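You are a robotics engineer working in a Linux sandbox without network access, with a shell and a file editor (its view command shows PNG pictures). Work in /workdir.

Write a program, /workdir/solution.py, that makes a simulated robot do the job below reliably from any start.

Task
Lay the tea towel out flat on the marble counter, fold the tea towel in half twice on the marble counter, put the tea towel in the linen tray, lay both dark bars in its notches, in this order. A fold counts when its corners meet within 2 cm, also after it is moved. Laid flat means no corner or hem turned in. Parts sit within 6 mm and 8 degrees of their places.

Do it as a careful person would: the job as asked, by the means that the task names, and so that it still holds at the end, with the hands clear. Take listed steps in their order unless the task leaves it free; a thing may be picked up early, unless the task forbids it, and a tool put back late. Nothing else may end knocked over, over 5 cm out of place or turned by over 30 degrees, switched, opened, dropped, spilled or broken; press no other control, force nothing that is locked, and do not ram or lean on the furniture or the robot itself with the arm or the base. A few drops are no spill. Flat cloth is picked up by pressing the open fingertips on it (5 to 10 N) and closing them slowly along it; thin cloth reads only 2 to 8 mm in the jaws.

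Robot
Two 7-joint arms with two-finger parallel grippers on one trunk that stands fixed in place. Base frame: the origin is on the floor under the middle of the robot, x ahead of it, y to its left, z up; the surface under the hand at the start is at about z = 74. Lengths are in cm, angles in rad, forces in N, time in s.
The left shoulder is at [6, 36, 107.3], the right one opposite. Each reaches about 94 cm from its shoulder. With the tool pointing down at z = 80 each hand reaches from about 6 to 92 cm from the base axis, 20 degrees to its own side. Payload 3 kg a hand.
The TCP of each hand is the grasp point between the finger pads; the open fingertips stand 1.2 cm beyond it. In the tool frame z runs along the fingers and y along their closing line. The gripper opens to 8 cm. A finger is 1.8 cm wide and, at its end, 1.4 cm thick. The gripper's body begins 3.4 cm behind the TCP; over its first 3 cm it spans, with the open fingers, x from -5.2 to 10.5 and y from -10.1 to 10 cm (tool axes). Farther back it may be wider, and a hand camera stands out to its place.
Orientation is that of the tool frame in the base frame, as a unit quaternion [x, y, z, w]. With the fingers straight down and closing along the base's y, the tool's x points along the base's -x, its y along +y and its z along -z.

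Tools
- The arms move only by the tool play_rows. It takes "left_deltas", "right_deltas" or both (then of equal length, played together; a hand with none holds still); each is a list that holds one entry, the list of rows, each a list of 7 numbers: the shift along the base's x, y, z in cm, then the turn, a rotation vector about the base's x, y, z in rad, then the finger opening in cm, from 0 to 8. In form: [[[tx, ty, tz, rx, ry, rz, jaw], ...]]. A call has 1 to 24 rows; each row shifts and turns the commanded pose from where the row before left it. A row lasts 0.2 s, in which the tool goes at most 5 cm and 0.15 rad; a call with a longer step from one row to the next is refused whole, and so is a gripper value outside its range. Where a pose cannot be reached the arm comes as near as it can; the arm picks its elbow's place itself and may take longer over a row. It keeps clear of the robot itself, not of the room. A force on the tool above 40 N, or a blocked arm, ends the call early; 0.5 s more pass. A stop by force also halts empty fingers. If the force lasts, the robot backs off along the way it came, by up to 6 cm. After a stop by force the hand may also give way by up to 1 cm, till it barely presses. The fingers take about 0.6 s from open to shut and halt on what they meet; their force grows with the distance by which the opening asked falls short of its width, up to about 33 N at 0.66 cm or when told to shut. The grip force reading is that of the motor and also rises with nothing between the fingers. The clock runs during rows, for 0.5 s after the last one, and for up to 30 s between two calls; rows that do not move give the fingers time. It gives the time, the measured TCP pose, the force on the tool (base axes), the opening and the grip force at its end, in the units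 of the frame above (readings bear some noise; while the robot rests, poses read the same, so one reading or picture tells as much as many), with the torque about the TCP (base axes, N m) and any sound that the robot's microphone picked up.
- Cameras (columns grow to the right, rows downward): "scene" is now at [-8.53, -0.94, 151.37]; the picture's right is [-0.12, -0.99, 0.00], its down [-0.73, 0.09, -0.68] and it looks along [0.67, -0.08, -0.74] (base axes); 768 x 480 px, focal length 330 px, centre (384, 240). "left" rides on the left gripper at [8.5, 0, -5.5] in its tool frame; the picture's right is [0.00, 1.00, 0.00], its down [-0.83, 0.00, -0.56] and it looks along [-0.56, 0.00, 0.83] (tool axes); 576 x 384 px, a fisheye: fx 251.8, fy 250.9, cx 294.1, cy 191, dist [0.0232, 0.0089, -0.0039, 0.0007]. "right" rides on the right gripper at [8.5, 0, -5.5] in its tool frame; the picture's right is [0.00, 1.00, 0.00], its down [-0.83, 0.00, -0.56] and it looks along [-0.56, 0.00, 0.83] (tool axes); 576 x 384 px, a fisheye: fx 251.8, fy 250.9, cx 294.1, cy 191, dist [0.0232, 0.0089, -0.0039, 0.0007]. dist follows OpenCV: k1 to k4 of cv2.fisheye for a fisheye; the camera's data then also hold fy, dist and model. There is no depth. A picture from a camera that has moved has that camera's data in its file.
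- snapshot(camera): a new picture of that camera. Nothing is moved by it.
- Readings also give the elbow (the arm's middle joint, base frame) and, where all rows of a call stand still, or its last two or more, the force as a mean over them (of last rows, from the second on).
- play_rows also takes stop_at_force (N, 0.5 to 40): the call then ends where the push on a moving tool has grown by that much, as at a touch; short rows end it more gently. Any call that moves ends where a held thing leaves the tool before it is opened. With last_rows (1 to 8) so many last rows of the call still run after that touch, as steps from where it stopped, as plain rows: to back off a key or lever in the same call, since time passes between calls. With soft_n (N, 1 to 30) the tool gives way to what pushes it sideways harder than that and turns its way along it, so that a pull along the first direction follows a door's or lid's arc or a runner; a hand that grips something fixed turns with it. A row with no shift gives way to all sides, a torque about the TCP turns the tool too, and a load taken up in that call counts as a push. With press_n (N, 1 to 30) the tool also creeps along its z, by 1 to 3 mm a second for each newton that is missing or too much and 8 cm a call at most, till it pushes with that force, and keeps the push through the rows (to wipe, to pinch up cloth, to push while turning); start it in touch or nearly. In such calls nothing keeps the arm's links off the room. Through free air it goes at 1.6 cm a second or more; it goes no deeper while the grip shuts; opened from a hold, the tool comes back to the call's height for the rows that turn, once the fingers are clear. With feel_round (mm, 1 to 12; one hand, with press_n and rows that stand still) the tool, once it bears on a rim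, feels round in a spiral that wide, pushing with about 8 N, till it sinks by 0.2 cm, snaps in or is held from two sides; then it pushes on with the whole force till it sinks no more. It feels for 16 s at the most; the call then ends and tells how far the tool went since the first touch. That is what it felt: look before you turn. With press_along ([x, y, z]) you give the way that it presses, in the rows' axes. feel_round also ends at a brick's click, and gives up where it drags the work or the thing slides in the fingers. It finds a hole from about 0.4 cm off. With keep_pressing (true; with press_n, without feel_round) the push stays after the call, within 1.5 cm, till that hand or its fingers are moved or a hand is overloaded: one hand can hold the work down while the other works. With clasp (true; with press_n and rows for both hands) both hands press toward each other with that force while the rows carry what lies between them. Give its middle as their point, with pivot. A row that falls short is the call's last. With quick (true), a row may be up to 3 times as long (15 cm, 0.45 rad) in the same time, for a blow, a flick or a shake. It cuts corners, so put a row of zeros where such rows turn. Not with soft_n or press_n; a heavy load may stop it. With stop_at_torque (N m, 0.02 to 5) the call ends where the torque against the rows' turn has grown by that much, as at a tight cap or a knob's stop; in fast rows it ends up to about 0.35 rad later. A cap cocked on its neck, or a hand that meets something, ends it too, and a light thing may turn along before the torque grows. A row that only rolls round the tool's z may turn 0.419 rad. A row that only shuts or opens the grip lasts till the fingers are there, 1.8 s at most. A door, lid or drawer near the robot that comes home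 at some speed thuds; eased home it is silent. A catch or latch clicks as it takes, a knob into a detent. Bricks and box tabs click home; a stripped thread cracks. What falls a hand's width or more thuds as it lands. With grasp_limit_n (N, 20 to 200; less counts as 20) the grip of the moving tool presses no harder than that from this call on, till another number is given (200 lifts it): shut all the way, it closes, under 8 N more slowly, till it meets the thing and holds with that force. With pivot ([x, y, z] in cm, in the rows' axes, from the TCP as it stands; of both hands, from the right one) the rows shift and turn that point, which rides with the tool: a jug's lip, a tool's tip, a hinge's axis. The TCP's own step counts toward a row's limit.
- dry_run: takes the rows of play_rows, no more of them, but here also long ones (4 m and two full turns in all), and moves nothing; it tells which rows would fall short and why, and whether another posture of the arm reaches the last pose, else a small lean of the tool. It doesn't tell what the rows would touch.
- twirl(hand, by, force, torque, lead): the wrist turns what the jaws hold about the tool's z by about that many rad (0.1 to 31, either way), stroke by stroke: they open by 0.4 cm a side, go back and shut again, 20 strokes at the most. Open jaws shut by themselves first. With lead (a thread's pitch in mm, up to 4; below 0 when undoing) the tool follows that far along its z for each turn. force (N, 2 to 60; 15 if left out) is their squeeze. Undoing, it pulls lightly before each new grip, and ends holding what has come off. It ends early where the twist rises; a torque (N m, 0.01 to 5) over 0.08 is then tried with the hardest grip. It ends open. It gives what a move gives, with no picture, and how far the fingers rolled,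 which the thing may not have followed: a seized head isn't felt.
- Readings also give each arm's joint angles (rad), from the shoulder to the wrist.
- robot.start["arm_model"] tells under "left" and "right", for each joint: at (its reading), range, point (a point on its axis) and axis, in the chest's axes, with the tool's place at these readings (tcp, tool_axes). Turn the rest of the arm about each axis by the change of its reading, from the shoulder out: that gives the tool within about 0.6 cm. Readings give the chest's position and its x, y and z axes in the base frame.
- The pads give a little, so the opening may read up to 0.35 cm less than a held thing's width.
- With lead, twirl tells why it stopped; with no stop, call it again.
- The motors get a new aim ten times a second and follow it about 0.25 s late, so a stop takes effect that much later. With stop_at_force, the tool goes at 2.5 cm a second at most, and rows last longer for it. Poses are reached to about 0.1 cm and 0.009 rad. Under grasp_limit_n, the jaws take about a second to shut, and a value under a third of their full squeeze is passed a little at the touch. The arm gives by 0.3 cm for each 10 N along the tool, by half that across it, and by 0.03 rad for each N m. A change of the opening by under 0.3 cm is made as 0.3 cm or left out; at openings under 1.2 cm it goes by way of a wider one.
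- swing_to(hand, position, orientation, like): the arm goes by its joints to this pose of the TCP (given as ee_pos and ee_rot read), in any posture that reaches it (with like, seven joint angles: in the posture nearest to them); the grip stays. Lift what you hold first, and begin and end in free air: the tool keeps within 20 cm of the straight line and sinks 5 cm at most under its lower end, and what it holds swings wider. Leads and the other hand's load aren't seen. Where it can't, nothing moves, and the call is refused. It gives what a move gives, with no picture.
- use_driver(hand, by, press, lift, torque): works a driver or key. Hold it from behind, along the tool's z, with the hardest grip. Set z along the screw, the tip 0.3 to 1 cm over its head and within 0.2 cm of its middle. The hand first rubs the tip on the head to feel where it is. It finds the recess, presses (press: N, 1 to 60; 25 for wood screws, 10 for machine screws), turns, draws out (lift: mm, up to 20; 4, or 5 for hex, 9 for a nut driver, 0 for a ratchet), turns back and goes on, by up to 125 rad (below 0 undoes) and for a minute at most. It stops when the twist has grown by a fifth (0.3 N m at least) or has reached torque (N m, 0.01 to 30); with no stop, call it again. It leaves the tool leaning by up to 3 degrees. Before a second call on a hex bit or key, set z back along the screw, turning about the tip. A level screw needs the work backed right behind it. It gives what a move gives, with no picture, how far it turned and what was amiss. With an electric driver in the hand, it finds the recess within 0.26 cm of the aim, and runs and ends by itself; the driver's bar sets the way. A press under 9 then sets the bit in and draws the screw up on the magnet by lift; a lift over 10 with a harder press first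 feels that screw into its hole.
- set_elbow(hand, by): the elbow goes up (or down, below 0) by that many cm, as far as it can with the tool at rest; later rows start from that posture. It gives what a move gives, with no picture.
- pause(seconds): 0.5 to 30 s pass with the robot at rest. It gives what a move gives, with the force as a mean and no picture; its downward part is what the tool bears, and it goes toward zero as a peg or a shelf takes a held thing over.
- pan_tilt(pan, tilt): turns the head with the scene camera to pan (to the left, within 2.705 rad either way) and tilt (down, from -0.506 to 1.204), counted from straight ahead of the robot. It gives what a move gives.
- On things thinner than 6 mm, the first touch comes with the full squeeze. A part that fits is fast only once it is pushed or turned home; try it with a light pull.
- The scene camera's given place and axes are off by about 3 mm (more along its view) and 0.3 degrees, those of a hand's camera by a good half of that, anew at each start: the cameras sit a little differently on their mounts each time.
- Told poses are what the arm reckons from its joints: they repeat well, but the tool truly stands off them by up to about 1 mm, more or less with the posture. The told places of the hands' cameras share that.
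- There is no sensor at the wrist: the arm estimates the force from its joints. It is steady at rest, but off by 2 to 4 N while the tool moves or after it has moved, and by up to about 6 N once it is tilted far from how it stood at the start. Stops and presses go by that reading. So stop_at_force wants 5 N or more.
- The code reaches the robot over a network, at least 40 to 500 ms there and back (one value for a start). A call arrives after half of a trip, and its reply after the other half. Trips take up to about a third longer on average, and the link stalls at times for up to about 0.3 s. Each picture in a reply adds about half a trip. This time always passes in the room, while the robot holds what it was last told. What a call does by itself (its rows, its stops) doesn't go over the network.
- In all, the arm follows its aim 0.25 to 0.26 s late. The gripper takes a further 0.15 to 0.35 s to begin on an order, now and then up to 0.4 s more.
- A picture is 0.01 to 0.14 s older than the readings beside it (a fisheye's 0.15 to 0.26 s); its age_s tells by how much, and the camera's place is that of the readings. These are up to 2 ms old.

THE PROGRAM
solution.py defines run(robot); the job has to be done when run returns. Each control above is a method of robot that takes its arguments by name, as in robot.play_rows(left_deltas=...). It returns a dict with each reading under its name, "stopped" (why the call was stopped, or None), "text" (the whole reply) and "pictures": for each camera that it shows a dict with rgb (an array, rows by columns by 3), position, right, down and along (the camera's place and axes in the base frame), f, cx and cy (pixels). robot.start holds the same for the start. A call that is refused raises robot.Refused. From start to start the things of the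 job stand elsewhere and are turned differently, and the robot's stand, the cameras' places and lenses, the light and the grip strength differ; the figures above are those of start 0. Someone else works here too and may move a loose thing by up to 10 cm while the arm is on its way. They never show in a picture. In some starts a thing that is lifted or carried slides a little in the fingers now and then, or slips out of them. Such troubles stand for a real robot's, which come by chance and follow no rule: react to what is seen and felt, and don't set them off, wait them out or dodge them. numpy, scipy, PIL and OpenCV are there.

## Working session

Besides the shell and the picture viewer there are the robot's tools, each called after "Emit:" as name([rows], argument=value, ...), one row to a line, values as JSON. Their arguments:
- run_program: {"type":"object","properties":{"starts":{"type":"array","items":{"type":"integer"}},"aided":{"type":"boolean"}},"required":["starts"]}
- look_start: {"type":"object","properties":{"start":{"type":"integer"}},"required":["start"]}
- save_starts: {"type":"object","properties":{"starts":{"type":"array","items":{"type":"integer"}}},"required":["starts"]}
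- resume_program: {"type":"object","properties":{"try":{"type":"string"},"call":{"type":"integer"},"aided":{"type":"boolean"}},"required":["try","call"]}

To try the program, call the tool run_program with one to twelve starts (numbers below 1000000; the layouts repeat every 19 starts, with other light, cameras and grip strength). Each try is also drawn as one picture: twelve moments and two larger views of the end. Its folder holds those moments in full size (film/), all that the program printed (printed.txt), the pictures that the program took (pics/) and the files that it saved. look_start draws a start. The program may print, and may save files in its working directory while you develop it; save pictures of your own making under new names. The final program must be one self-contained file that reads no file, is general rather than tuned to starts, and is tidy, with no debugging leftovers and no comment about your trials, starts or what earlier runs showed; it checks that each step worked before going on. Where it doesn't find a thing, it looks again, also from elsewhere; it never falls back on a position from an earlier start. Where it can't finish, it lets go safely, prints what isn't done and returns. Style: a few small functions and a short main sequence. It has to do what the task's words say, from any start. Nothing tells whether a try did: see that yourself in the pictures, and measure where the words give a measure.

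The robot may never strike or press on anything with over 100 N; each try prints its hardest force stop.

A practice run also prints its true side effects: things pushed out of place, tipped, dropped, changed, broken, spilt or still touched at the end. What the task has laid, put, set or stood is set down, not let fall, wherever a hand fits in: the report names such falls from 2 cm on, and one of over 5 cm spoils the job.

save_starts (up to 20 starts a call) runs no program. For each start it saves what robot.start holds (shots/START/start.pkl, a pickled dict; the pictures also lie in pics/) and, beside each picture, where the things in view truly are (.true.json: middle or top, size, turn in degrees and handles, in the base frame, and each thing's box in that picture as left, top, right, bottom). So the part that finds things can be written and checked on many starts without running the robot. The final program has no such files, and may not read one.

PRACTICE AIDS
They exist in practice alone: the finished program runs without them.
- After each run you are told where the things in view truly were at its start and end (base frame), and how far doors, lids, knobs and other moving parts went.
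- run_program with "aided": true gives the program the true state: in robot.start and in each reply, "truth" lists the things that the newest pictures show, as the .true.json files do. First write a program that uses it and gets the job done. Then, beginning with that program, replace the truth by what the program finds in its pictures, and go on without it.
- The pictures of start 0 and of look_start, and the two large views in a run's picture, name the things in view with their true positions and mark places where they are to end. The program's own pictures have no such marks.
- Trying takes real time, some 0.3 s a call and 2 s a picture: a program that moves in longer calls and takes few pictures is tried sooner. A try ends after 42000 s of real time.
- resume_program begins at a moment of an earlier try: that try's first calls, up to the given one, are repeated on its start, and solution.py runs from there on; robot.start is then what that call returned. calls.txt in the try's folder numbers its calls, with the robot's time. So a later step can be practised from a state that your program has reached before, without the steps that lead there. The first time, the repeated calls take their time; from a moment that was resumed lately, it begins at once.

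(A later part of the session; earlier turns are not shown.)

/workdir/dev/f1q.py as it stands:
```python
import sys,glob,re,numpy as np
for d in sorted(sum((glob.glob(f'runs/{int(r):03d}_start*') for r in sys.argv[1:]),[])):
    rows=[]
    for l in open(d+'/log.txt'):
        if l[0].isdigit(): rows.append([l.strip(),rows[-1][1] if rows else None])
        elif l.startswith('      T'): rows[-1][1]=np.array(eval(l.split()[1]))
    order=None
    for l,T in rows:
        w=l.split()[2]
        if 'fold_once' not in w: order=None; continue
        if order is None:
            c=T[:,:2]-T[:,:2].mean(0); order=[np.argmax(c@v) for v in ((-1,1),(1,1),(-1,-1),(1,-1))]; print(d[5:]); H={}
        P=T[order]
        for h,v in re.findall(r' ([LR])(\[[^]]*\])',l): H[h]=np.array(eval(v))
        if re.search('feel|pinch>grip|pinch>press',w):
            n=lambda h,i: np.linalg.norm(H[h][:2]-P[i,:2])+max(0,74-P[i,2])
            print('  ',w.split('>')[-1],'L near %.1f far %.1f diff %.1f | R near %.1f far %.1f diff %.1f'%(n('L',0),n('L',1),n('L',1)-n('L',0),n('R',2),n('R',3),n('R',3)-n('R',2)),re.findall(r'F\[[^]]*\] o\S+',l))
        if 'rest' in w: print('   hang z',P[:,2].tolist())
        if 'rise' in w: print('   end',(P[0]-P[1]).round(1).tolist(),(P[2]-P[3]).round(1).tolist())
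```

Emit:
run_program(starts=[57,58,59,60,61,62,63,65,67,68,70,72], aided=true)

```text
start 57: the program ran to its end; ended at 213 s after 95 calls; force stops 0; side effects: none; picture: runs/050_start57/film.png
truly, at the start (base frame, cm): tea towel middle [66.6, 24.0, 76.1], its own corners [[51.0, 19.4, 74.1], [65.8, 16.9, 74.1], [74.7, 32.6, 74.1], [68.4, 25.5, 81.4]], 22% lying open; marble counter top [75.0, -9.0, 74.0], turned 90.0 degrees; linen tray top [73.5, -47.0, 74.8], turned -90.0 degrees; dark bar middle [51.5, -42.7, 74.8], turned -93.0 degrees; dark bar middle [56.5, -46.5, 74.8], turned -92.0 degrees; linen tray middle [73.5, -47.0, 76.3], turned -90.0 degrees
truly, at the end (base frame, cm): tea towel middle [58.2, 7.9, 74.5], its own corners [[55.2, 29.1, 74.1], [55.0, -11.5, 75.8], [50.8, -14.7, 74.6], [58.5, 25.3, 74.1]], 46% lying open; marble counter top [75.0, -9.0, 74.0], turned 90.0 degrees; linen tray top [73.5, -47.0, 74.8], turned -90.0 degrees; dark bar middle [51.5, -42.7, 74.8], turned -93.0 degrees; dark bar middle [56.5, -46.5, 74.8], turned -92.0 degrees; linen tray middle [73.5, -47.0, 76.3], turned -90.0 degrees; mailer leaflet middle [93.9, -11.1, 88.7], turned -78.0 degrees
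truly, parts that move: blue mailer left inner wall turns from 90 (shut) to 0 (open) degrees: -0 at the start, -0 to -0 on the way, -0 at the end; blue mailer left front ear turns from 90 (shut) to 0 (open) degrees: -0 at the start, -0 to -0 on the way, -0 at the end; blue mailer front wall turns from 90 (shut) to 0 (open) degrees: 0 at the start, 0 to 0 on the way, 0 at the end

start 58: the program ran to its end; ended at 303 s after 138 calls; force stops 0; side effects: none; picture: runs/050_start58/film.png
truly, at the start (base frame, cm): tea towel middle [62.6, 39.8, 76.1], its own corners [[47.0, 38.2, 74.1], [60.8, 33.1, 74.1], [70.7, 47.9, 74.1], [62.8, 39.2, 79.0]], 21% lying open; marble counter top [64.9, 1.0, 74.0], turned 90.0 degrees; linen tray top [63.5, -37.0, 74.8], turned -90.0 degrees; dark bar middle [41.1, -30.4, 74.8], turned -88.0 degrees; dark bar middle [45.8, -35.5, 74.8], turned -91.0 degrees; linen tray middle [63.5, -37.0, 76.3], turned -90.0 degrees; mailer leaflet middle [78.6, 12.8, 88.7], turned -93.0 degrees; hopper lid middle [70.5, -58.3, 74.7], turned -90.0 degrees; copper hopper middle [60.5, -62.8, 76.3], turned -90.0 degrees; grounds drawer middle [46.4, -62.8, 76.3], turned -90.0 degrees; pusher block middle [64.0, 57.5, 75.8], turned -90.0 degrees; wing nut middle [45.0, 57.5, 75.2], turned -120.0 degrees; thick washer middle [56.5, 58.5, 74.4], turned -90.0 degrees
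truly, at the end (base frame, cm): tea towel middle [51.1, 19.4, 74.4], its own corners [[45.9, 40.6, 74.3], [45.1, -1.4, 74.4], [42.8, -2.7, 74.1], [43.7, 41.6, 74.1]], 48% lying open; marble counter top [64.9, 1.0, 74.0], turned 90.0 degrees; linen tray top [63.5, -37.0, 74.8], turned -90.0 degrees; dark bar middle [41.1, -30.4, 74.8], turned -88.0 degrees; dark bar middle [45.8, -35.5, 74.8], turned -91.0 degrees; mailer leaflet middle [78.6, 12.8, 88.7], turned -93.0 degrees; linen tray middle [63.5, -37.0, 76.3], turned -90.0 degrees
truly, parts that move: blue mailer left inner wall turns from 90 (shut) to 0 (open) degrees: -0 at the start, -0 to -0 on the way, -0 at the end; blue mailer left outer wall turns from 90 (shut) to 0 (open) degrees: -0 at the start, -0 to -0 on the way, -0 at the end; blue mailer left front ear turns from 90 (shut) to 0 (open) degrees: -0 at the start, -0 to -0 on the way, -0 at the end; blue mailer front wall turns from 90 (shut) to 0 (open) degrees: 0 at the start, 0 to 0 on the way, 0 at the end

start 59: the program ran to its end; ended at 239 s after 120 calls; force stops 1, the hardest at 40 N; side effects: none; picture: runs/050_start59/film.png
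truly, at the start (base frame, cm): tea towel middle [63.0, 27.7, 75.9], its own corners [[47.2, 24.6, 74.1], [60.1, 20.1, 74.1], [71.7, 35.6, 74.1], [67.3, 35.6, 74.7]], 21% lying open; marble counter top [69.9, -4.0, 74.0], turned 90.0 degrees; linen tray top [68.5, -42.0, 74.8], turned -90.0 degrees; dark bar middle [45.6, -32.2, 74.8], turned -95.0 degrees; dark bar middle [50.4, -37.3, 74.8], turned -91.0 degrees; linen tray middle [68.5, -42.0, 76.3], turned -90.0 degrees; mailer leaflet middle [86.4, -1.4, 88.7], turned -93.0 degrees; wing nut middle [50.0, 52.5, 75.2], turned -120.0 degrees; grounds drawer middle [51.4, -67.8, 76.3], turned -90.0 degrees; pusher block middle [69.0, 52.5, 75.8], turned -90.0 degrees; thick washer middle [61.5, 53.5, 74.4], turned -90.0 degrees
truly, at the end (base frame, cm): tea towel middle [53.1, 14.2, 74.3], its own corners [[48.1, 36.3, 74.1], [44.8, -7.5, 74.9], [45.5, -8.7, 74.1], [49.1, 31.6, 74.6]], 50% lying open; marble counter top [69.9, -4.0, 74.0], turned 90.0 degrees; linen tray top [68.5, -42.0, 74.8], turned -90.0 degrees; dark bar middle [45.6, -32.2, 74.8], turned -95.0 degrees; dark bar middle [50.4, -37.3, 74.8], turned -91.0 degrees; wing nut middle [50.0, 52.5, 75.2], turned -120.0 degrees; thick washer middle [61.5, 53.5, 74.4], turned -90.0 degrees; pusher block middle [69.0, 52.5, 75.8], turned -90.0 degrees; wing nut middle [54.5, 59.5, 75.2], turned -70.0 degrees; thick washer middle [62.5, 60.0, 74.4], turned -90.0 degrees; mailer leaflet middle [86.4, -1.4, 88.7], turned -93.0 degrees; follower disc middle [73.0, 60.0, 75.8], turned -90.0 degrees; linen tray middle [68.5, -42.0, 76.3], turned -90.0 degrees; press bar middle [48.5, 75.0, 74.9], turned -88.0 degrees; press base middle [65.0, 76.0,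 81.6], turned -90.0 degrees
truly, parts that move: blue mailer left front ear turns from 90 (shut) to 0 (open) degrees: -0 at the start, -0 to -0 on the way, -0 at the end; blue mailer front wall turns from 90 (shut) to 0 (open) degrees: 0 at the start, 0 to 0 on the way, 0 at the end; blue mailer right front ear turns from 90 (shut) to 0 (open) degrees: -0 at the start, -0 to -0 on the way, -0 at the end

start 60: the program ran to its end; ended at 257 s after 120 calls; force stops 0; side effects: none; picture: runs/050_start60/film.png
truly, at the start (base frame, cm): tea towel middle [62.3, 28.4, 76.2], its own corners [[47.6, 22.1, 74.1], [62.6, 21.6, 74.1], [68.8, 38.5, 74.1], [63.6, 25.6, 79.7]], 22% lying open; marble counter top [70.0, -9.0, 74.0], turned 90.0 degrees; linen tray top [68.5, -47.0, 74.8], turned -90.0 degrees; dark bar middle [43.6, -43.6, 74.8], turned -92.0 degrees; dark bar middle [49.4, -45.6, 74.8], turned -79.0 degrees; linen tray middle [68.5, -47.0, 76.3], turned -90.0 degrees
truly, at the end (base frame, cm): tea towel middle [53.3, 8.1, 74.3], its own corners [[46.6, 30.6, 74.7], [45.6, -13.5, 75.6], [46.4, -14.7, 74.1], [46.1, 30.3, 74.1]], 48% lying open; marble counter top [70.0, -9.0, 74.0], turned 90.0 degrees; linen tray top [68.5, -47.0, 74.8], turned -90.0 degrees; dark bar middle [43.6, -43.6, 74.8], turned -92.0 degrees; dark bar middle [49.4, -45.6, 74.8], turned -79.0 degrees; wing nut middle [50.0, 47.5, 75.2], turned -120.0 degrees; thick washer middle [61.5, 48.5, 74.4], turned -90.0 degrees; pusher block middle [69.0, 47.5, 75.8], turned -90.0 degrees; wing nut middle [54.5, 54.5, 75.2], turned -70.0 degrees; thick washer middle [62.5, 55.0, 74.4], turned -90.0 degrees; mailer leaflet middle [87.4, -3.2, 88.7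], turned -86.0 degrees; follower disc middle [73.0, 55.0, 75.8], turned -90.0 degrees; linen tray middle [68.5, -47.0, 76.3], turned -90.0 degrees

start 61: the program ran to its end; ended at 512 s after 197 calls; force stops 0; side effects: none; picture: runs/050_start61/film.png
truly, at the start (base frame, cm): tea towel middle [65.5, 37.1, 75.9], its own corners [[49.2, 35.2, 74.1], [64.2, 30.4, 74.1], [74.0, 45.8, 74.1], [70.2, 41.0, 75.1]], 23% lying open; marble counter top [69.9, -4.0, 74.0], turned 90.0 degrees; linen tray top [68.5, -42.0, 74.8], turned -90.0 degrees; dark bar middle [46.1, -42.8, 74.8], turned -90.0 degrees; dark bar middle [51.3, -41.4, 74.8], turned -88.0 degrees; linen tray middle [68.5, -42.0, 76.3], turned -90.0 degrees; mailer leaflet middle [87.5, -2.3, 88.7], turned -99.0 degrees
truly, at the end (base frame, cm): tea towel middle [68.1, 17.2, 74.7], its own corners [[66.7, 45.4, 74.9], [53.5, 10.0, 75.3], [74.1, -8.3, 75.4], [57.8, 19.1, 74.7]], 45% lying open; marble counter top [69.9, -4.0, 74.0], turned 90.0 degrees; linen tray top [68.5, -42.0, 74.8], turned -90.0 degrees; dark bar middle [46.1, -42.8, 74.8], turned -90.0 degrees; dark bar middle [51.3, -41.4, 74.8], turned -88.0 degrees; pusher block middle [69.0, 52.5, 75.8], turned -90.0 degrees; mailer leaflet middle [87.5, -2.3, 88.7], turned -99.0 degrees; thick washer middle [61.5, 53.5, 74.4], turned -90.0 degrees; follower disc middle [73.0, 60.0, 75.8], turned -90.0 degrees; thick washer middle [62.5, 60.0, 74.4], turned -90.0 degrees; wing nut middle [50.0, 52.5, 75.2], turned -120.0 degrees; wing nut middle [54.5, 59.5, 75.2], turned -70.0 degrees; linen tray middle [68.5, -42.0, 76.3], turned -90.0 degrees; press base middle [65.0, 76.0, 81.6], turned -90.0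 degrees; cheese press leaflet middle [89.7, 78.0, 87.3], turned -90.0 degrees; press bar middle [48.5, 75.0, 74.9], turned -88.0 degrees
truly, parts that move: blue mailer left front ear turns from 90 (shut) to 0 (open) degrees: -0 at the start, -0 to -0 on the way, -0 at the end; blue mailer front wall turns from 90 (shut) to 0 (open) degrees: 0 at the start, 0 to 0 on the way, 0 at the end; blue mailer right front ear turns from 90 (shut) to 0 (open) degrees: -0 at the start, -0 to -0 on the way, -0 at the end

start 62: the program ran to its end; ended at 305 s after 133 calls; force stops 1, the hardest at 42 N; side effects: none; picture: runs/050_start62/film.png
truly, at the start (base frame, cm): tea towel middle [70.7, 23.5, 76.0], its own corners [[55.2, 24.0, 74.1], [67.8, 17.2, 74.1], [82.7, 29.5, 74.1], [75.2, 29.5, 75.4]], 21% lying open; marble counter top [74.9, -9.0, 74.0], turned 90.0 degrees; linen tray top [73.5, -47.0, 74.8], turned -90.0 degrees; dark bar middle [50.3, -46.6, 74.8], turned -90.0 degrees; dark bar middle [55.4, -50.1, 74.8], turned 94.0 degrees; mailer leaflet middle [93.9, 4.0, 88.7], turned -86.0 degrees; linen tray middle [73.5, -47.0, 76.3], turned -90.0 degrees
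truly, at the end (base frame, cm): tea towel middle [58.2, 8.0, 74.3], its own corners [[50.6, 30.3, 74.1], [54.4, -12.5, 74.2], [50.9, -15.6, 74.1], [53.5, 28.1, 74.1]], 49% lying open; marble counter top [74.9, -9.0, 74.0], turned 90.0 degrees; linen tray top [73.5, -47.0, 74.8], turned -90.0 degrees; dark bar middle [50.3, -46.6, 74.8], turned -90.0 degrees; dark bar middle [55.4, -50.1, 74.8], turned 94.0 degrees; wing nut middle [55.0, 47.5, 75.2], turned -120.0 degrees; thick washer middle [66.5, 48.5, 74.4], turned -90.0 degrees; pusher block middle [74.0, 47.5, 75.8], turned -90.0 degrees; wing nut middle [59.5, 54.5, 75.2], turned -70.0 degrees; thick washer middle [67.5, 55.0, 74.4], turned -90.0 degrees; follower disc middle [78.0, 55.0, 75.8], turned -90.0 degrees; mailer leaflet middle [93.9, 4.0, 88.7], turned -86.0 degrees; linen tray middle [73.5, -47.0, 76.3], turned -90.0 degrees; press bar middle [53.5, 70.0, 74.9], turned -88.0 degrees
truly, parts that move: blue mailer left front ear turns from 90 (shut) to 0 (open) degrees: -0 at the start, -0 to -0 on the way, -0 at the end; blue mailer left outer wall turns from 90 (shut) to 0 (open) degrees: -0 at the start, -0 to -0 on the way, -0 at the end; blue mailer front wall turns from 90 (shut) to 0 (open) degrees: -0 at the start, -0 to -0 on the way, -0 at the end; blue mailer right front ear turns from 90 (shut) to 0 (open) degrees: -0 at the start, -0 to -0 on the way, -0 at the end; blue mailer right outer wall turns from 90 (shut) to 0 (open) degrees: -0 at the start, -0 to -0 on the way, -0 at the end

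start 63: the program ran to its end; ended at 276 s after 114 calls; force stops 0; side effects: none; picture: runs/050_start63/film.png
truly, at the start (base frame, cm): tea towel middle [59.9, 17.5, 75.9], its own corners [[44.7, 15.0, 74.1], [59.5, 10.9, 74.2], [68.0, 27.4, 74.1], [58.7, 15.3, 80.3]], 20% lying open; marble counter top [70.0, -14.0, 74.0], turned 90.0 degrees; linen tray top [68.5, -52.0, 74.8], turned -90.0 degrees; dark bar middle [44.4, -49.2, 74.8], turned -87.0 degrees; dark bar middle [49.7, -51.8, 74.8], turned -95.0 degrees; mailer leaflet middle [86.4, -7.9, 88.7], turned -98.0 degrees; linen tray middle [68.5, -52.0, 76.3], turned -90.0 degrees; wing nut middle [50.0, 42.5, 75.2], turned -120.0 degrees; pusher block middle [69.0, 42.5, 75.8], turned -90.0 degrees; thick washer middle [61.5, 43.5, 74.4], turned -90.0 degrees
truly, at the end (base frame, cm): tea towel middle [53.2, 7.3, 74.4], its own corners [[46.5, 29.8, 74.1], [45.9, -14.4, 74.2], [47.0, -14.5, 74.1], [49.3, 26.2, 74.1]], 48% lying open; marble counter top [70.0, -14.0, 74.0], turned 90.0 degrees; linen tray top [68.5, -52.0, 74.8], turned -90.0 degrees; dark bar middle [44.4, -49.2, 74.8], turned -87.0 degrees; dark bar middle [49.7, -51.8, 74.8], turned -95.0 degrees; linen tray middle [68.5, -52.0, 76.3], turned -90.0 degrees; mailer leaflet middle [86.4, -7.9, 88.7], turned -98.0 degrees; wing nut middle [50.0, 42.5, 75.2], turned -120.0 degrees
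truly, parts that move: blue mailer left front ear turns from 90 (shut) to 0 (open) degrees: -0 at the start, -0 to -0 on the way, -0 at the end

start 65: the program ran to its end; ended at 390 s after 169 calls; force stops 0; side effects: none; picture: runs/050_start65/film.png
truly, at the start (base frame, cm): tea towel middle [64.1, 29.7, 76.4], its own corners [[49.0, 34.8, 74.1], [59.4, 24.3, 74.2], [76.2, 32.4, 74.1], [62.6, 24.4, 78.0]], 20% lying open; marble counter top [70.0, -4.0, 74.0], turned 90.0 degrees; linen tray top [68.5, -42.0, 74.8], turned -90.0 degrees; dark bar middle [44.0, -40.4, 74.8], turned -94.0 degrees; dark bar middle [50.0, -38.5, 74.8], turned -91.0 degrees; mailer leaflet middle [83.2, 5.2, 88.7], turned -91.0 degrees; linen tray middle [68.5, -42.0, 76.3], turned -90.0 degrees
truly, at the end (base frame, cm): tea towel middle [54.0, 12.3, 74.3], its own corners [[45.3, -9.9, 75.2], [46.6, 35.2, 74.5], [49.8, 34.1, 74.1], [47.2, -8.7, 74.1]], 48% lying open; marble counter top [70.0, -4.0, 74.0], turned 90.0 degrees; linen tray top [68.5, -42.0, 74.8], turned -90.0 degrees; dark bar middle [44.0, -40.4, 74.8], turned -94.0 degrees; dark bar middle [50.0, -38.5, 74.8], turned -91.0 degrees; wing nut middle [50.0, 52.5, 75.2], turned -120.0 degrees; thick washer middle [61.5, 53.5, 74.4], turned -90.0 degrees; pusher block middle [69.0, 52.5, 75.8], turned -90.0 degrees; wing nut middle [54.5, 59.5, 75.2], turned -70.0 degrees; mailer leaflet middle [83.2, 5.2, 88.7], turned -91.0 degrees; thick washer middle [62.5, 60.0, 74.4], turned -90.0 degrees; follower disc middle [73.0, 60.0, 75.8], turned -90.0 degrees; linen tray middle [68.5, -42.0, 76.3], turned -90.0 degrees
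truly, parts that move: blue mailer left inner wall turns from 90 (shut) to 0 (open) degrees: -0 at the start, -0 to -0 on the way, -0 at the end; blue mailer left front ear turns from 90 (shut) to 0 (open) degrees: -0 at the start, -0 to -0 on the way, -0 at the end; blue mailer left outer wall turns from 90 (shut) to 0 (open) degrees: -0 at the start, -0 to -0 on the way, -0 at the end; blue mailer front wall turns from 90 (shut) to 0 (open) degrees: 0 at the start, 0 to 0 on the way, 0 at the end

start 67: the program ran to its end; ended at 238 s after 109 calls; force stops 0; side effects: none; picture: runs/050_start67/film.png
truly, at the start (base frame, cm): tea towel middle [63.6, 40.9, 75.9], its own corners [[47.8, 39.8, 74.1], [59.6, 34.5, 74.1], [73.6, 47.7, 74.1], [64.0, 47.9, 74.3]], 23% lying open; marble counter top [74.9, 1.0, 74.0], turned 90.0 degrees; linen tray top [73.5, -37.0, 74.8], turned -90.0 degrees; dark bar middle [47.9, -31.1, 74.8], turned -93.0 degrees; dark bar middle [55.3, -25.5, 74.8], turned 82.0 degrees; linen tray middle [73.5, -37.0, 76.3], turned -90.0 degrees; wing nut middle [55.0, 57.5, 75.2], turned -120.0 degrees
truly, at the end (base frame, cm): tea towel middle [58.4, 17.3, 74.2], its own corners [[50.9, 40.0, 74.3], [50.5, -4.9, 74.1], [51.2, -5.6, 74.1], [50.2, 39.4, 74.2]], 48% lying open; marble counter top [74.9, 1.0, 74.0], turned 90.0 degrees; linen tray top [73.5, -37.0, 74.8], turned -90.0 degrees; dark bar middle [47.9, -31.1, 74.8], turned -93.0 degrees; dark bar middle [55.3, -25.5, 74.8], turned 82.0 degrees; linen tray middle [73.5, -37.0, 76.3], turned -90.0 degrees; mailer leaflet middle [92.6, 14.0, 88.7], turned -85.0 degrees
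truly, parts that move: blue mailer front wall turns from 90 (shut) to 0 (open) degrees: 0 at the start, 0 to 0 on the way, 0 at the end; blue mailer right front ear turns from 90 (shut) to 0 (open) degrees: -0 at the start, -0 to -0 on the way, -0 at the end; blue mailer right outer wall turns from 90 (shut) to 0 (open) degrees: -0 at the start, -0 to -0 on the way, -0 at the end

start 68: the program ran to its end; ended at 208 s after 95 calls; force stops 0; side effects: none; picture: runs/050_start68/film.png
truly, at the start (base frame, cm): tea towel middle [64.5, 23.9, 76.0], its own corners [[48.5, 22.6, 74.1], [63.2, 17.3, 74.1], [74.0, 31.6, 74.1], [65.2, 24.5, 80.3]], 22% lying open; marble counter top [70.0, -14.0, 74.0], turned 90.0 degrees; linen tray top [68.5, -52.0, 74.8], turned -90.0 degrees; dark bar middle [44.5, -38.0, 74.8], turned 82.0 degrees; dark bar middle [49.6, -50.7, 74.8], turned -90.0 degrees; linen tray middle [68.5, -52.0, 76.3], turned -90.0 degrees; wing nut middle [50.0, 42.5, 75.2], turned -120.0 degrees
truly, at the end (base frame, cm): tea towel middle [53.0, 7.9, 74.4], its own corners [[46.6, 30.1, 74.4], [50.5, -12.0, 74.3], [45.4, -14.6, 74.8], [46.9, 29.5, 74.1]], 49% lying open; marble counter top [70.0, -14.0, 74.0], turned 90.0 degrees; linen tray top [68.5, -52.0, 74.8], turned -90.0 degrees; dark bar middle [44.5, -38.0, 74.8], turned 82.0 degrees; dark bar middle [49.6, -50.7, 74.8], turned -90.0 degrees; linen tray middle [68.5, -52.0, 76.3], turned -90.0 degrees; wing nut middle [50.0, 42.5, 75.2], turned -120.0 degrees
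truly, parts that move: blue mailer left front ear turns from 90 (shut) to 0 (open) degrees: -0 at the start, -0 to -0 on the way, -0 at the end; blue mailer front wall turns from 90 (shut) to 0 (open) degrees: 0 at the start, 0 to 0 on the way, 0 at the end; blue mailer right front ear turns from 90 (shut) to 0 (open) degrees: -0 at the start, -0 to -0 on the way, -0 at the end; blue mailer right outer wall turns from 90 (shut) to 0 (open) degrees: -0 at the start, -0 to -0 on the way, -0 at the end

start 70: the program ran to its end; ended at 187 s after 82 calls; force stops 0; side effects: none; picture: runs/050_start70/film.png
truly, at the start (base frame, cm): tea towel middle [67.9, 36.0, 76.0], its own corners [[52.7, 33.6, 74.1], [67.1, 29.3, 74.1], [78.0, 43.3, 74.1], [72.1, 41.9, 76.0]], 21% lying open; marble counter top [79.9, 1.0, 74.0], turned 90.0 degrees; linen tray top [78.5, -37.0, 74.8], turned -90.0 degrees; dark bar middle [55.4, -30.2, 74.8], turned -90.0 degrees; dark bar middle [60.0, -37.9, 74.8], turned -91.0 degrees; linen tray middle [78.5, -37.0, 76.3], turned -90.0 degrees
truly, at the end (base frame, cm): tea towel middle [63.2, 16.0, 74.3], its own corners [[55.8, 38.0, 75.8], [56.3, -5.9, 74.2], [58.3, -6.2, 74.1], [55.4, 37.8, 74.1]], 47% lying open; marble counter top [79.9, 1.0, 74.0], turned 90.0 degrees; linen tray top [78.5, -37.0, 74.8], turned -90.0 degrees; dark bar middle [55.4, -30.2, 74.8], turned -90.0 degrees; dark bar middle [60.0, -37.9, 74.8], turned -91.0 degrees; linen tray middle [78.5, -37.0, 76.3], turned -90.0 degrees; mailer leaflet middle [98.8, 4.7, 88.7], turned -95.0 degrees
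truly, parts that move: blue mailer left front ear turns from 90 (shut) to 0 (open) degrees: -0 at the start, -0 to -0 on the way, -0 at the end; blue mailer front wall turns from 90 (shut) to 0 (open) degrees: 0 at the start, 0 to 0 on the way, 0 at the end

start 72: the program ran to its end; ended at 296 s after 121 calls; force stops 0; side effects: none; picture: runs/050_start72/film.png
truly, at the start (base frame, cm): tea towel middle [73.4, 42.6, 76.2], its own corners [[57.6, 40.1, 74.1], [70.2, 36.0, 74.1], [83.6, 50.1, 74.1], [77.6, 47.2, 78.1]], 21% lying open; marble counter top [79.9, 6.0, 74.0], turned 90.0 degrees; linen tray top [78.5, -32.0, 74.8], turned -90.0 degrees; dark bar middle [55.4, -19.7, 74.8], turned -96.0 degrees; dark bar middle [61.2, -32.0, 74.8], turned -91.0 degrees; linen tray middle [78.5, -32.0, 76.3], turned -90.0 degrees
truly, at the end (base frame, cm): tea towel middle [63.6, 20.9, 74.3], its own corners [[61.0, 40.7, 74.4], [60.6, 1.3, 74.2], [55.8, -1.7, 74.1], [54.9, 42.9, 74.1]], 49% lying open; marble counter top [79.9, 6.0, 74.0], turned 90.0 degrees; linen tray top [78.5, -32.0, 74.8], turned -90.0 degrees; dark bar middle [55.4, -19.7, 74.8], turned -96.0 degrees; dark bar middle [61.2, -32.0, 74.8], turned -91.0 degrees; wing nut middle [60.0, 62.5, 75.2], turned -120.0 degrees; thick washer middle [71.5, 63.5, 74.4], turned -90.0 degrees; pusher block middle [79.0, 62.5, 75.8], turned -90.0 degrees; mailer leaflet middle [96.9, 2.9, 88.7], turned -102.0 degrees; wing nut middle [64.5, 69.5, 75.2], turned -70.0 degrees; thick washer middle [72.5, 70.0, 74.4], turned -90.0 degrees; follower disc middle [83.0, 70.0, 75.8], turned -90.0 degrees; linen tray middle [78.5, -32.0, 76.3], turned -90.0 degrees
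truly, parts that move: blue mailer left inner wall turns from 90 (shut) to 0 (open) degrees: -0 at the start, -0 to -0 on the way, -0 at the end; blue mailer left wall top turns from 90 (shut) to 0 (open) degrees: -0 at the start, -0 to -0 on the way, -0 at the end; blue mailer left outer wall turns from 90 (shut) to 0 (open) degrees: -0 at the start, -0 to -0 on the way, -0 at the end; blue mailer left front ear turns from 90 (shut) to 0 (open) degrees: -0 at the start, -0 to -0 on the way, -0 at the end; blue mailer front wall turns from 90 (shut) to 0 (open) degrees: 0 at the start, 0 to 0 on the way, 0 at the end; blue mailer right front ear turns from 90 (shut) to 0 (open) degrees: -0 at the start, -0 to -0 on the way, -0 at the end
```

```bash
cd /workdir; for d in runs/050_*; do mkdir -p keep/$(basename $d); cp -r $d/pics keep/$(basename $d)/; done; grep -H "   V \|\*\*" runs/050_start*/log.txt | sed 's/runs\/050_start//; s/\/log.txt: */ /' | sort -k3,3 -k4,4 -s | cut -c1-150
```

```text
60 V A n0 l lowout -0.5 dx -0.7 o 0.64 0.23 z [0.1,8.5] moved [0.3,3.9] d 2.6
60 V A n0 r lowout 1.0 dx 0.0 o 0.61 0.61 z [6.9,8.2] moved [3.0,3.3] d 2.8
72 V A n0 l lowout -0.9 dx -0.7 o 0.45 0.24 z [0.1,8.2] moved [-0.2,3.8] d 2.5
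72 V A n0 r lowout 1.0 dx 0.0 o 0.63 0.63 z [5.6,5.9] moved [3.9,3.5] d 2.8
59 V A n1 l lowout -0.9 dx 0.2 o 0.24 0.24 z [5.5,7.2] moved [3.5,3.5] d 2.6
59 V A n1 r lowout 1.3 dx -0.2 o 0.44 0.43 z [7.1,6.6] moved [3.0,2.3] d 2.6
65 V A n1 l lowout -0.1 dx -0.6 o 0.24 0.24 z [0.1,6.7] moved [0.2,2.9] d 2.6
65 V A n1 r lowout -1.4 dx -1.9 o 0.64 0.64 z [7.3,9.4] moved [3.1,4.7] d 2.6
67 V B n0 l lowout -0.8 dx -0.7 o 0.5 0.32 z [5.5,7.1] moved [3.7,3.5] d 2.7
67 V B n0 r lowout 0.8 dx -0.6 o 0.71 0.69 z [6.5,6.9] moved [3.9,3.6] d 2.8
60 V B n1 l lowout -0.2 dx 0.0 o 0.67 0.41 z [5.5,8.7] moved [4.0,3.9] d 2.7
60 V B n1 r lowout 1.1 dx -0.1 o 0.61 0.61 z [6.8,7.6] moved [2.9,2.7] d 2.8
72 V B n1 l lowout -0.8 dx 0.6 o 0.53 0.42 z [5.4,8.1] moved [3.6,3.7] d 2.7
72 V B n1 r lowout 0.9 dx 0.1 o 0.8 0.8 z [5.7,6.2] moved [3.0,3.1] d 2.8
59 V B n2 l lowout -0.8 dx 0.4 o 0.31 0.3 z [5.4,7.0] moved [3.4,3.4] d 2.6
59 V B n2 r lowout 1.2 dx -0.9 o 0.68 0.65 z [7.2,6.8] moved [3.4,2.7] d 2.8
65 V B n2 l lowout 0.6 dx -0.3 o 0.6 0.32 z [6.0,6.9] moved [3.8,2.9] d 2.7
65 V B n2 r lowout -1.3 dx -1.9 o 0.72 0.72 z [7.5,9.6] moved [3.3,4.8] d 2.8
62 V C n0 l lowout -0.8 dx -0.6 o 0.14 0.13 z [0.1,1.9] moved [0.0,0.1] d 1.1
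62 V C n0 r lowout 0.8 dx -0.5 o 0.16 0.0 z [0.1,0.4] moved [0.1,0.2] d 1.2
68 V C n0 l lowout -0.7 dx -0.4 o 0.37 0.2 z [0.1,8.8] moved [0.6,7.3] d 2.6
68 V C n0 r lowout 0.6 dx -0.1 o 0.78 0.2 z [0.6,8.6] moved [0.2,5.8] d 2.9
67 V C n1 l lowout -0.8 dx -0.4 o 0.25 0.25 z [6.5,7.8] moved [3.7,3.8] d 3.0
67 V C n1 r lowout 0.9 dx -0.1 o 0.9 0.9 z [6.3,6.3] moved [3.6,3.0] d 2.7
60 V C n2 l lowout -0.6 dx 0.0 o 0.35 0.32 z [5.6,10.0] moved [4.4,4.6] d 2.8
60 V C n2 r lowout 1.0 dx -0.2 o 0.61 0.61 z [6.7,7.6] moved [3.0,2.8] d 2.7
72 V C n2 l lowout -0.6 dx 0.1 o 0.28 0.28 z [5.6,7.8] moved [3.2,3.2] d 2.8
72 V C n2 r lowout 0.8 dx 0.0 o 0.88 0.88 z [5.5,6.0] moved [4.1,3.5] d 2.7
59 V C n3 l lowout -2.1 dx -2.0 o 0.25 0.25 z [4.1,7.0] moved [2.7,2.6] d 1.9
59 V C n3 r lowout 1.1 dx -0.8 o 0.46 0.44 z [7.6,7.2] moved [2.8,2.4] d 2.1
65 V C n3 l lowout -0.9 dx -3.5 o 0.36 0.32 z [7.2,7.1] moved [5.2,4.0] d 2.8
65 V C n3 r lowout -1.4 dx -1.9 o 0.76 0.72 z [7.3,9.9] moved [3.2,5.1] d 2.8
57 V D n0 l lowout -1.1 dx -0.7 o 0.23 0.21 z [0.1,5.9] moved [0.8,4.9] d 4.0
57 V D n0 r lowout 1.2 dx -0.3 o 0.3 0.21 z [0.7,5.9] moved [0.2,4.8] d 4.0
63 V D n0 l lowout -2.2 dx -2.8 o 0.24 0.22 z [0.1,9.5] moved [0.1,5.2] d 4.1
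63 V D n0 r lowout 0.8 dx -1.3 o 0.24 0.24 z [0.9,7.3] moved [0.2,4.1] d 4.2
62 V D n1 l lowout -1.0 dx -0.1 o 0.36 0.29 z [5.3,8.9] moved [4.9,4.8] d 4.1
62 V D n1 r lowout 0.9 dx -0.5 o 0.55 0.16 z [0.1,0.3] moved [0.6,5.5] d 4.1
68 V D n1 l lowout -0.8 dx 1.3 o 0.54 0.54 z [6.4,8.0] moved [5.4,5.4] d 4.0
68 V D n1 r lowout 0.6 dx 0.3 o 0.48 0.2 z [0.7,5.6] moved [-0.2,4.7] d 4.1
67 V D n2 l lowout -0.9 dx 0.4 o 0.67 0.25 z [0.2,7.4] moved [-0.1,4.3] d 3.9
67 V D n2 r lowout 0.7 dx -0.7 o 0.69 0.34 z [6.7,6.9] moved [4.7,4.2] d 4.1
60 V D n3 l lowout -0.4 dx 0.2 o 0.43 0.41 z [7.2,9.7] moved [4.7,4.9] d 4.1
60 V D n3 r lowout 1.0 dx -0.3 o 0.43 0.38 z [7.6,8.1] moved [4.3,3.5] d 4.2
72 V D n3 l lowout -0.8 dx 0.6 o 0.56 0.21 z [0.1,5.6] moved [0.1,5.0] d 4.0
72 V D n3 r lowout 1.0 dx 0.0 o 0.49 0.24 z [0.1,5.9] moved [0.4,4.3] d 4.2
58 V E n0 l lowout -0.6 dx -1.1 o 0.56 0.2 z [0.1,4.2] moved [0.5,4.5] d 4.0
58 V E n0 r lowout 1.3 dx -0.5 o 0.55 0.21 z [0.5,5.8] moved [0.6,2.0] d 4.0
70 V E n0 l lowout -0.8 dx -0.4 o 0.0 0.0 z [0.1,1.7] moved [1.3,1.8] d 3.7
70 V E n0 r lowout 1.1 dx -0.5 o 0.7 0.28 z [3.3,6.6] moved [5.4,2.9] d 4.1
57 V E n1 l lowout 0.1 dx 4.1 o 0.38 0.29 z [2.8,6.2] moved [6.0,4.1] d 4.2
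57 V E n1 r lowout 3.0 dx 5.6 o 0.65 0.34 z [7.3,9.2] moved [3.0,4.9] d 4.3
63 V E n1 l lowout -1.7 dx -2.0 o 0.49 0.35 z [7.6,7.4] moved [6.2,5.6] d 4.0
63 V E n1 r lowout 1.1 dx 1.2 o 0.7 0.3 z [9.6,8.4] moved [6.0,3.8] d 4.2
62 V E n2 l lowout -0.7 dx 0.0 o 0.71 0.34 z [4.8,6.8] moved [5.9,5.3] d 4.0
62 V E n2 r lowout 4.8 dx 6.0 o 0.74 0.34 z [0.1,5.5] moved [-0.2,1.2] d 4.2
59 V F n0 l lowout -1.0 dx -0.7 o 0.44 0.24 z [5.5,7.3] moved [1.8,1.8] d 0.7
59 V F n0 r lowout 1.3 dx -0.1 o 0.0 0.0 z [0.1,1.3] moved [1.5,1.4] d 0.7
65 V F n0 l lowout 0.0 dx -0.6 o 0.0 0.0 z [0.1,0.7] moved [1.9,1.9] d 0.4
65 V F n0 r lowout -1.6 dx -1.8 o 0.72 0.68 z [7.4,9.5] moved [1.0,2.7] d 0.5
62 V F n3 l lowout -1.1 dx -0.6 o 0.89 0.38 z [3.9,6.9] moved [3.0,2.5] d 0.9
62 V F n3 r lowout 2.8 dx 5.3 o 0.74 0.26 z [7.4,6.8] moved [2.3,2.8] d 1.0
61 ** Not done: the towel is not laid flat
58 ** Spreading the towel again: the pinch caught no cloth
65 ** Spreading the towel again: stopped in row 17 (left hand): the held thing left the tool
57 ** bad strip
58 ** bad strip
63 ** bad strip
67 ** bad strip
68 ** bad strip
70 ** bad strip
```

```bash
cd /workdir && grep -n "take_corners\|\*\*" runs/047_start45/log.txt | cut -c1-200 | head -20; grep -n "\*\*" runs/047_start47/log.txt | cut -c1-160; python3 dev/story.py 50 40 61 | cut -c1-1200
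```

```text
154:93 [230] take_corners>move L[40.2,33.9,104.0] F[0,-1,-1] o1.5 R[28.0,-1.4,82.0] F[-2,0,2] o8.0
155:94 [232] take_corners>move R[28.0,-1.5,76.1] F[-1,0,1] o8.0
156:** Starting over with the towel: the right hand did not get where it was sent
367:** Spreading the towel again: stopped in row 1 (left hand): the arm was blocked (arm near the robot's body)
591:** Spreading the towel again: stopped in row 3 (right hand): the held thing left the tool
597:** Starting over with the towel: the towel is not laid flat
600:** Not done: the towel is not folded and in the tray, and no bar is laid
83:** Spreading the towel again: stopped in row 1 (left hand): the force on the tool passed its limit at 54 N (the readings are from after the stop)
242:** Spreading the towel again: stopped in row 4 (left hand): the held thing left the tool
335:** Spreading the towel again: the towel does not trail
341:** Starting over with the towel: the towel is not laid flat
507:** Spreading the towel again: the left hand did not get where it was sent
536:** Spreading the towel again: the left hand did not get where it was sent
565:** Spreading the towel again: the left hand did not get where it was sent
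591:** Spreading the towel again: the left hand did not get where it was sent
620:** Spreading the towel again: the left hand did not get where it was sent
627:** Starting over with the towel: the towel is not laid flat
630:** Not done: the towel is not folded and in the tray, and no bar is laid
s61 [512] 19:Lc0(2,0.25) ~ 29tail:Rc2(3,0.47) △ 49:Lc3(2,0.25) ~ 59tail:Rc2(13,0.0) 63tail:Rc2(12,0.74) △ 83:Lc0(2,0.25) ~ 93tail:Rc2(3,0.59) △ 113:Lc3(2,0.25) ~ 123tail:Rc1(2,0.25) △ 143:Lc0(2,0.0) 147:Lc0(1,0.25) ~ 157tail:Rc2(0,0.19) △ FLAP 179:Lc0(4,0.19) ~ 189tail:Rc2(1,0.53) △ {towel is not laid flat}
```

```bash
cd /workdir && python3 dev/f1q.py 50 | cut -c1-200; python3 dev/story.py 50 30 | cut -c1-330
```

```text
050_start57
   feel L near 17.3 far 17.4 diff 0.1 | R near 17.6 far 17.7 diff 0.1 ['F[-2,0,0] o4.77', 'F[-1,0,2] o4.71']
   press L near 16.4 far 15.6 diff -0.7 | R near 16.0 far 15.8 diff -0.2 ['F[0,0,9] o1.22', 'F[-4,1,11] o1.25']
   grip L near 15.9 far 15.5 diff -0.4 | R near 15.6 far 15.9 diff 0.3 ['F[1,0,9] o0.21', 'F[-3,2,10] o0.42']
   hang z [76.1, 76.2, 76.2, 75.8]
   end [-0.7, 1.1, 0.0] [-0.3, 1.2, -0.5]
050_start58
   feel L near 17.6 far 17.9 diff 0.4 | R near 17.2 far 17.5 diff 0.3 ['F[-1,0,1] o4.77', 'F[0,1,2] o4.79']
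   press L near 16.0 far 16.2 diff 0.2 | R near 15.5 far 16.1 diff 0.6 ['F[-2,1,10] o1.22', 'F[-1,-1,10] o1.29']
   grip L near 16.0 far 15.8 diff -0.2 | R near 15.3 far 15.7 diff 0.4 ['F[-2,-1,10] o0.38', 'F[-1,-1,11] o0.5']
   hang z [76.3, 76.5, 76.2, 76.2]
   end [-1.1, 0.6, 0.0] [-0.5, 1.3, 1.0]
050_start59
   feel L near 17.6 far 17.4 diff -0.2 | R near 17.7 far 17.7 diff 0.0 ['F[0,-1,1] o4.8', 'F[0,0,2] o4.68']
   press L near 16.1 far 15.7 diff -0.4 | R near 16.0 far 15.9 diff -0.1 ['F[1,-1,9] o1.42', 'F[0,0,9] o1.4']
   grip L near 15.9 far 15.7 diff -0.3 | R near 15.4 far 16.0 diff 0.6 ['F[2,-1,10] o0.22', 'F[-1,-1,11] o0.49']
   hang z [76.3, 76.3, 76.1, 76.1]
   end [-0.7, 1.0, 0.0] [-0.1, 1.3, 1.3]
050_start60
   feel L near 17.4 far 17.8 diff 0.4 | R near 16.9 far 17.6 diff 0.7 ['F[-2,1,1] o4.84', 'F[1,1,1] o4.73']
   press L near 15.8 far 16.2 diff 0.3 | R near 15.1 far 15.8 diff 0.7 ['F[-1,1,9] o1.42', 'F[0,0,11] o1.36']
   grip L near 15.8 far 15.9 diff 0.0 | R near 14.8 far 15.8 diff 1.0 ['F[0,1,9] o0.32', 'F[0,1,10] o0.41']
   hang z [76.1, 76.1, 76.4, 76.3]
   end [-0.7, 0.5, 0.3] [0.0, 1.0, 1.3]
050_start62
   feel L near 17.1 far 17.8 diff 0.7 | R near 17.3 far 18.1 diff 0.8 ['F[0,-1,-1] o4.76', 'F[0,-1,0] o4.75']
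   press L near 15.5 far 16.4 diff 0.8 | R near 15.6 far 16.6 diff 1.0 ['F[0,-1,10] o1.38', 'F[-2,-2,11] o1.38']
   grip L near 15.6 far 15.8 diff 0.2 | R near 15.3 far 16.3 diff 1.0 ['F[1,0,10] o0.24', 'F[-1,-1,10] o0.56']
   hang z [76.2, 76.4, 76.4, 76.1]
   end [-0.6, 0.8, 0.2] [-0.5, 0.8, 0.2]
050_start63
   feel L near 17.5 far 17.9 diff 0.5 | R near 17.4 far 17.5 diff 0.1 ['F[0,0,1] o4.78', 'F[-3,0,-2] o4.78']
   press L near 15.9 far 16.3 diff 0.4 | R near 15.6 far 16.4 diff 0.8 ['F[-1,0,10] o1.32', 'F[-2,-1,10] o1.3']
   grip L near 15.7 far 15.9 diff 0.2 | R near 15.2 far 16.3 diff 1.1 ['F[0,2,10] o0.41', 'F[-2,0,10] o0.54']
   hang z [76.0, 76.1, 76.5, 76.5]
   end [-2.8, 2.2, 0.4] [-1.3, 0.8, -0.7]
050_start65
   feel L near 18.1 far 17.9 diff -0.3 | R near 17.8 far 16.8 diff -1.0 ['F[1,-1,2] o4.8', 'F[0,-1,-1] o4.96']
   press L near 16.7 far 16.5 diff -0.2 | R near 16.1 far 15.0 diff -1.0 ['F[-1,-1,11] o1.28', 'F[0,-1,8] o1.28']
   grip L near 16.2 far 16.0 diff -0.3 | R near 15.8 far 15.0 diff -0.8 ['F[-1,-2,11] o0.24', 'F[1,-1,10] o0.24']
   hang z [75.9, 76.1, 76.1, 76.3]
   end [-0.6, 0.0, 0.7] [-1.8, -1.6, 1.3]
050_start67
   feel L near 17.4 far 17.7 diff 0.3 | R near 17.2 far 18.0 diff 0.8 ['F[0,0,1] o4.77', 'F[0,0,1] o4.72']
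   press L near 16.0 far 16.2 diff 0.1 | R near 15.6 far 16.4 diff 0.8 ['F[-3,-1,11] o1.36', 'F[2,0,9] o1.32']
   grip L near 15.8 far 16.0 diff 0.1 | R near 15.0 far 16.2 diff 1.2 ['F[-2,-1,9] o0.46', 'F[1,1,9] o0.44']
   hang z [76.2, 76.1, 76.7, 76.2]
   end [-0.7, 0.8, -0.1] [-0.6, 0.8, 0.0]
050_start68
   feel L near 17.4 far 17.6 diff 0.1 | R near 17.4 far 17.6 diff 0.2 ['F[0,0,1] o4.86', 'F[1,-2,0] o4.96']
   press L near 16.0 far 15.9 diff -0.1 | R near 15.5 far 15.9 diff 0.4 ['F[-1,0,11] o1.33', 'F[1,-3,8] o1.33']
   grip L near 15.8 far 15.7 diff -0.1 | R near 15.4 far 15.7 diff 0.3 ['F[0,0,10] o0.37', 'F[1,-2,8] o0.37']
   hang z [76.1, 76.2, 76.5, 76.4]
   end [-0.4, 0.7, 0.5] [-0.1, 0.6, 0.0]
050_start70
   feel L near 16.2 far 17.5 diff 1.3 | R near 17.8 far 18.2 diff 0.4 ['F[0,-2,1] o4.8', 'F[0,0,-1] o4.75']
   press L near 15.5 far 15.9 diff 0.4 | R near 16.0 far 16.6 diff 0.5 ['F[-1,-1,13] o1.27', 'F[-3,-1,11] o1.3']
   grip L near 15.2 far 15.8 diff 0.6 | R near 15.6 far 16.5 diff 0.8 ['F[0,-1,12] o0.3', 'F[-2,0,11] o0.45']
   hang z [76.2, 76.1, 75.6, 76.1]
   end [-0.4, 0.8, 0.9] [-0.5, 1.1, 1.0]
050_start72
   feel L near 17.5 far 17.4 diff -0.1 | R near 17.5 far 18.0 diff 0.5 ['F[0,1,0] o4.76', 'F[1,0,1] o4.76']
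   press L near 16.3 far 15.8 diff -0.5 | R near 15.8 far 16.0 diff 0.3 ['F[-1,1,11] o1.36', 'F[-1,0,10] o1.36']
   grip L near 15.9 far 15.5 diff -0.4 | R near 15.3 far 16.0 diff 0.7 ['F[-3,1,12] o0.35', 'F[0,0,10] o0.42']
   hang z [76.1, 76.1, 76.5, 75.9]
   end [-0.7, 0.9, 0.0] [0.0, 1.0, 0.3]
s57 [0] 19:Lc0(2,0.25) ~ 29tail:Rc2(3,0.57) △ 43:Rc1(2,0.19) LAY U1.03@54(0.97) F1 59:L0.21R0.42 strip67=1.3,1.3 strip81=4.1,6.4 strip95=5.0,5.4 {bad strip}
s58 [0] 19:Lc0(2,0.14) ~ 29tail:Rc2(2,0.19) △ 43:Rc1(1,0.44) LAY U5.23@54(0.91) SMOOTH U1.30@67(0.97) DRAW 84:Lc0(2,0.0)Rc1(2,0.19) 88:Lc0(2,0.0) 92:Lc0(3,0.0) {pinch caught no cloth} U1.56@98(0.96) SMOOTH U0.54@111(0.99) F1 116:L0.38R0.5 strip124=1.3,1.7 strip138=2.4,2.7 {bad strip}
s59 [239] 19:Lc0(2,0.24) ~ 29tail:Rc2(2,0.32) △ 43:Rc1(1,0.38) LAY U0.75@54(0.99) F1 59:L0.22R0.49 strip67=1.2,1.8 !71: the held thing left t strip81=0.9,1.8 strip95=0.9,1.6 strip109=2.9,1.5 !113: the force on the tool
s60 [257] 19:Lc0(2,0.23) ~ 29tail:Rc2(3,0.17) △ 43:Rc1(1,0.43) LAY U0.97@54(0.98) F1 59:L0.32R0.41 strip67=0.9,1.6 strip81=0.4,2.1 strip95=0.8,1.7 strip109=0.8,1.8
s61 [512] 19:Lc0(2,0.25) ~ 29tail:Rc2(3,0.47) △ 49:Lc3(2,0.25) ~ 59tail:Rc2(13,0.0) 63tail:Rc2(12,0.74) △ 83:Lc0(2,0.25) ~ 93tail:Rc2(3,0.59) △ 113:Lc3(2,0.25) ~ 123tail:Rc1(2,0.25) △ 143:Lc0(2,0.0) 147:Lc0(1,0.25) ~ 157tail:Rc2(0,0.19) △ FLAP 179:Lc0(4,0.19) ~ 189tail:Rc2(1,0.53) △ {towel is not laid flat}
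s62 [305] 19:Lc0(1,0.26) ~ 29tail:Rc2(3,0.59) △ 43:Rc1(2,0.26) LAY U1.16@54(0.98) SMOOTH U0.67@67(0.98) F1 72:L0.24R0.56 strip80=1.0,1.0 !84: the force on the tool !86: the held thing left t strip94=1.0,1.0 strip108=0.7,7.7 strip122=1.3,6.0
s63 [0] 21:Lc0(1,0.0) 25:Lc0(1,0.22) ~ 35tail:Rc2(1,0.41) △ 49:Rc1(2,0.24) LAY U1.27@60(0.97) SMOOTH U0.71@73(0.98) F1 78:L0.41R0.54 strip86=3.6,1.7 strip100=2.7,1.7 strip114=4.6,1.1 {bad strip}
s65 [390] 19:Lc0(2,0.24) ~ !20: the held thing left t {stopped in row 17 (left hand):} FLAP 35:Lc3(2,0.4) ~ ~ 50tail:Rc0(3,0.36) △ 68:Lc1(2,0.4) ~ 78tail:Rc3(2,0.24) △ 92:Rc0(2,0.64) LAY U0.78@103(0.98) F1 108:L0.24R0.24 strip116=2.7,0.9 strip130=2.6,0.9 strip144=2.6,0.8 strip158=2.6,3.6
s67 [0] 19:Lc0(2,0.25) ~ 29tail:Rc2(3,0.48) △ 43:Rc1(2,0.25) LAY U0.83@54(0.98) F1 59:L0.46R0.44 strip67=1.1,1.0 strip81=0.9,1.0 strip95=1.0,1.0 strip109=0.9,1.0 {bad strip}
s68 [0] 19:Lc0(2,0.54) ~ 29tail:Rc2(1,0.54) △ 43:Rc1(1,0.24) LAY U0.68@54(0.98) F1 59:L0.37R0.37 strip67=0.9,0.6 strip81=1.6,0.7 strip95=0.7,5.7 {bad strip}
s70 [0] 19:Lc0(1,0.45) ~ 29tail:Rc2(3,0.2) △ 43:Rc1(0,0.2) LAY U1.06@55(0.97) F1 60:L0.3R0.45 strip68=1.3,1.6 !72: the held thing left t strip82=1.8,2.0 {bad strip}
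s72 [296] 19:Lc0(2,0.24) ~ 29tail:Rc2(3,0.53) △ 43:Rc1(1,0.28) LAY U0.67@55(0.98) F1 60:L0.35R0.42 strip68=1.1,1.0 strip82=1.0,1.0 strip96=0.7,0.9 strip110=1.0,1.0
```

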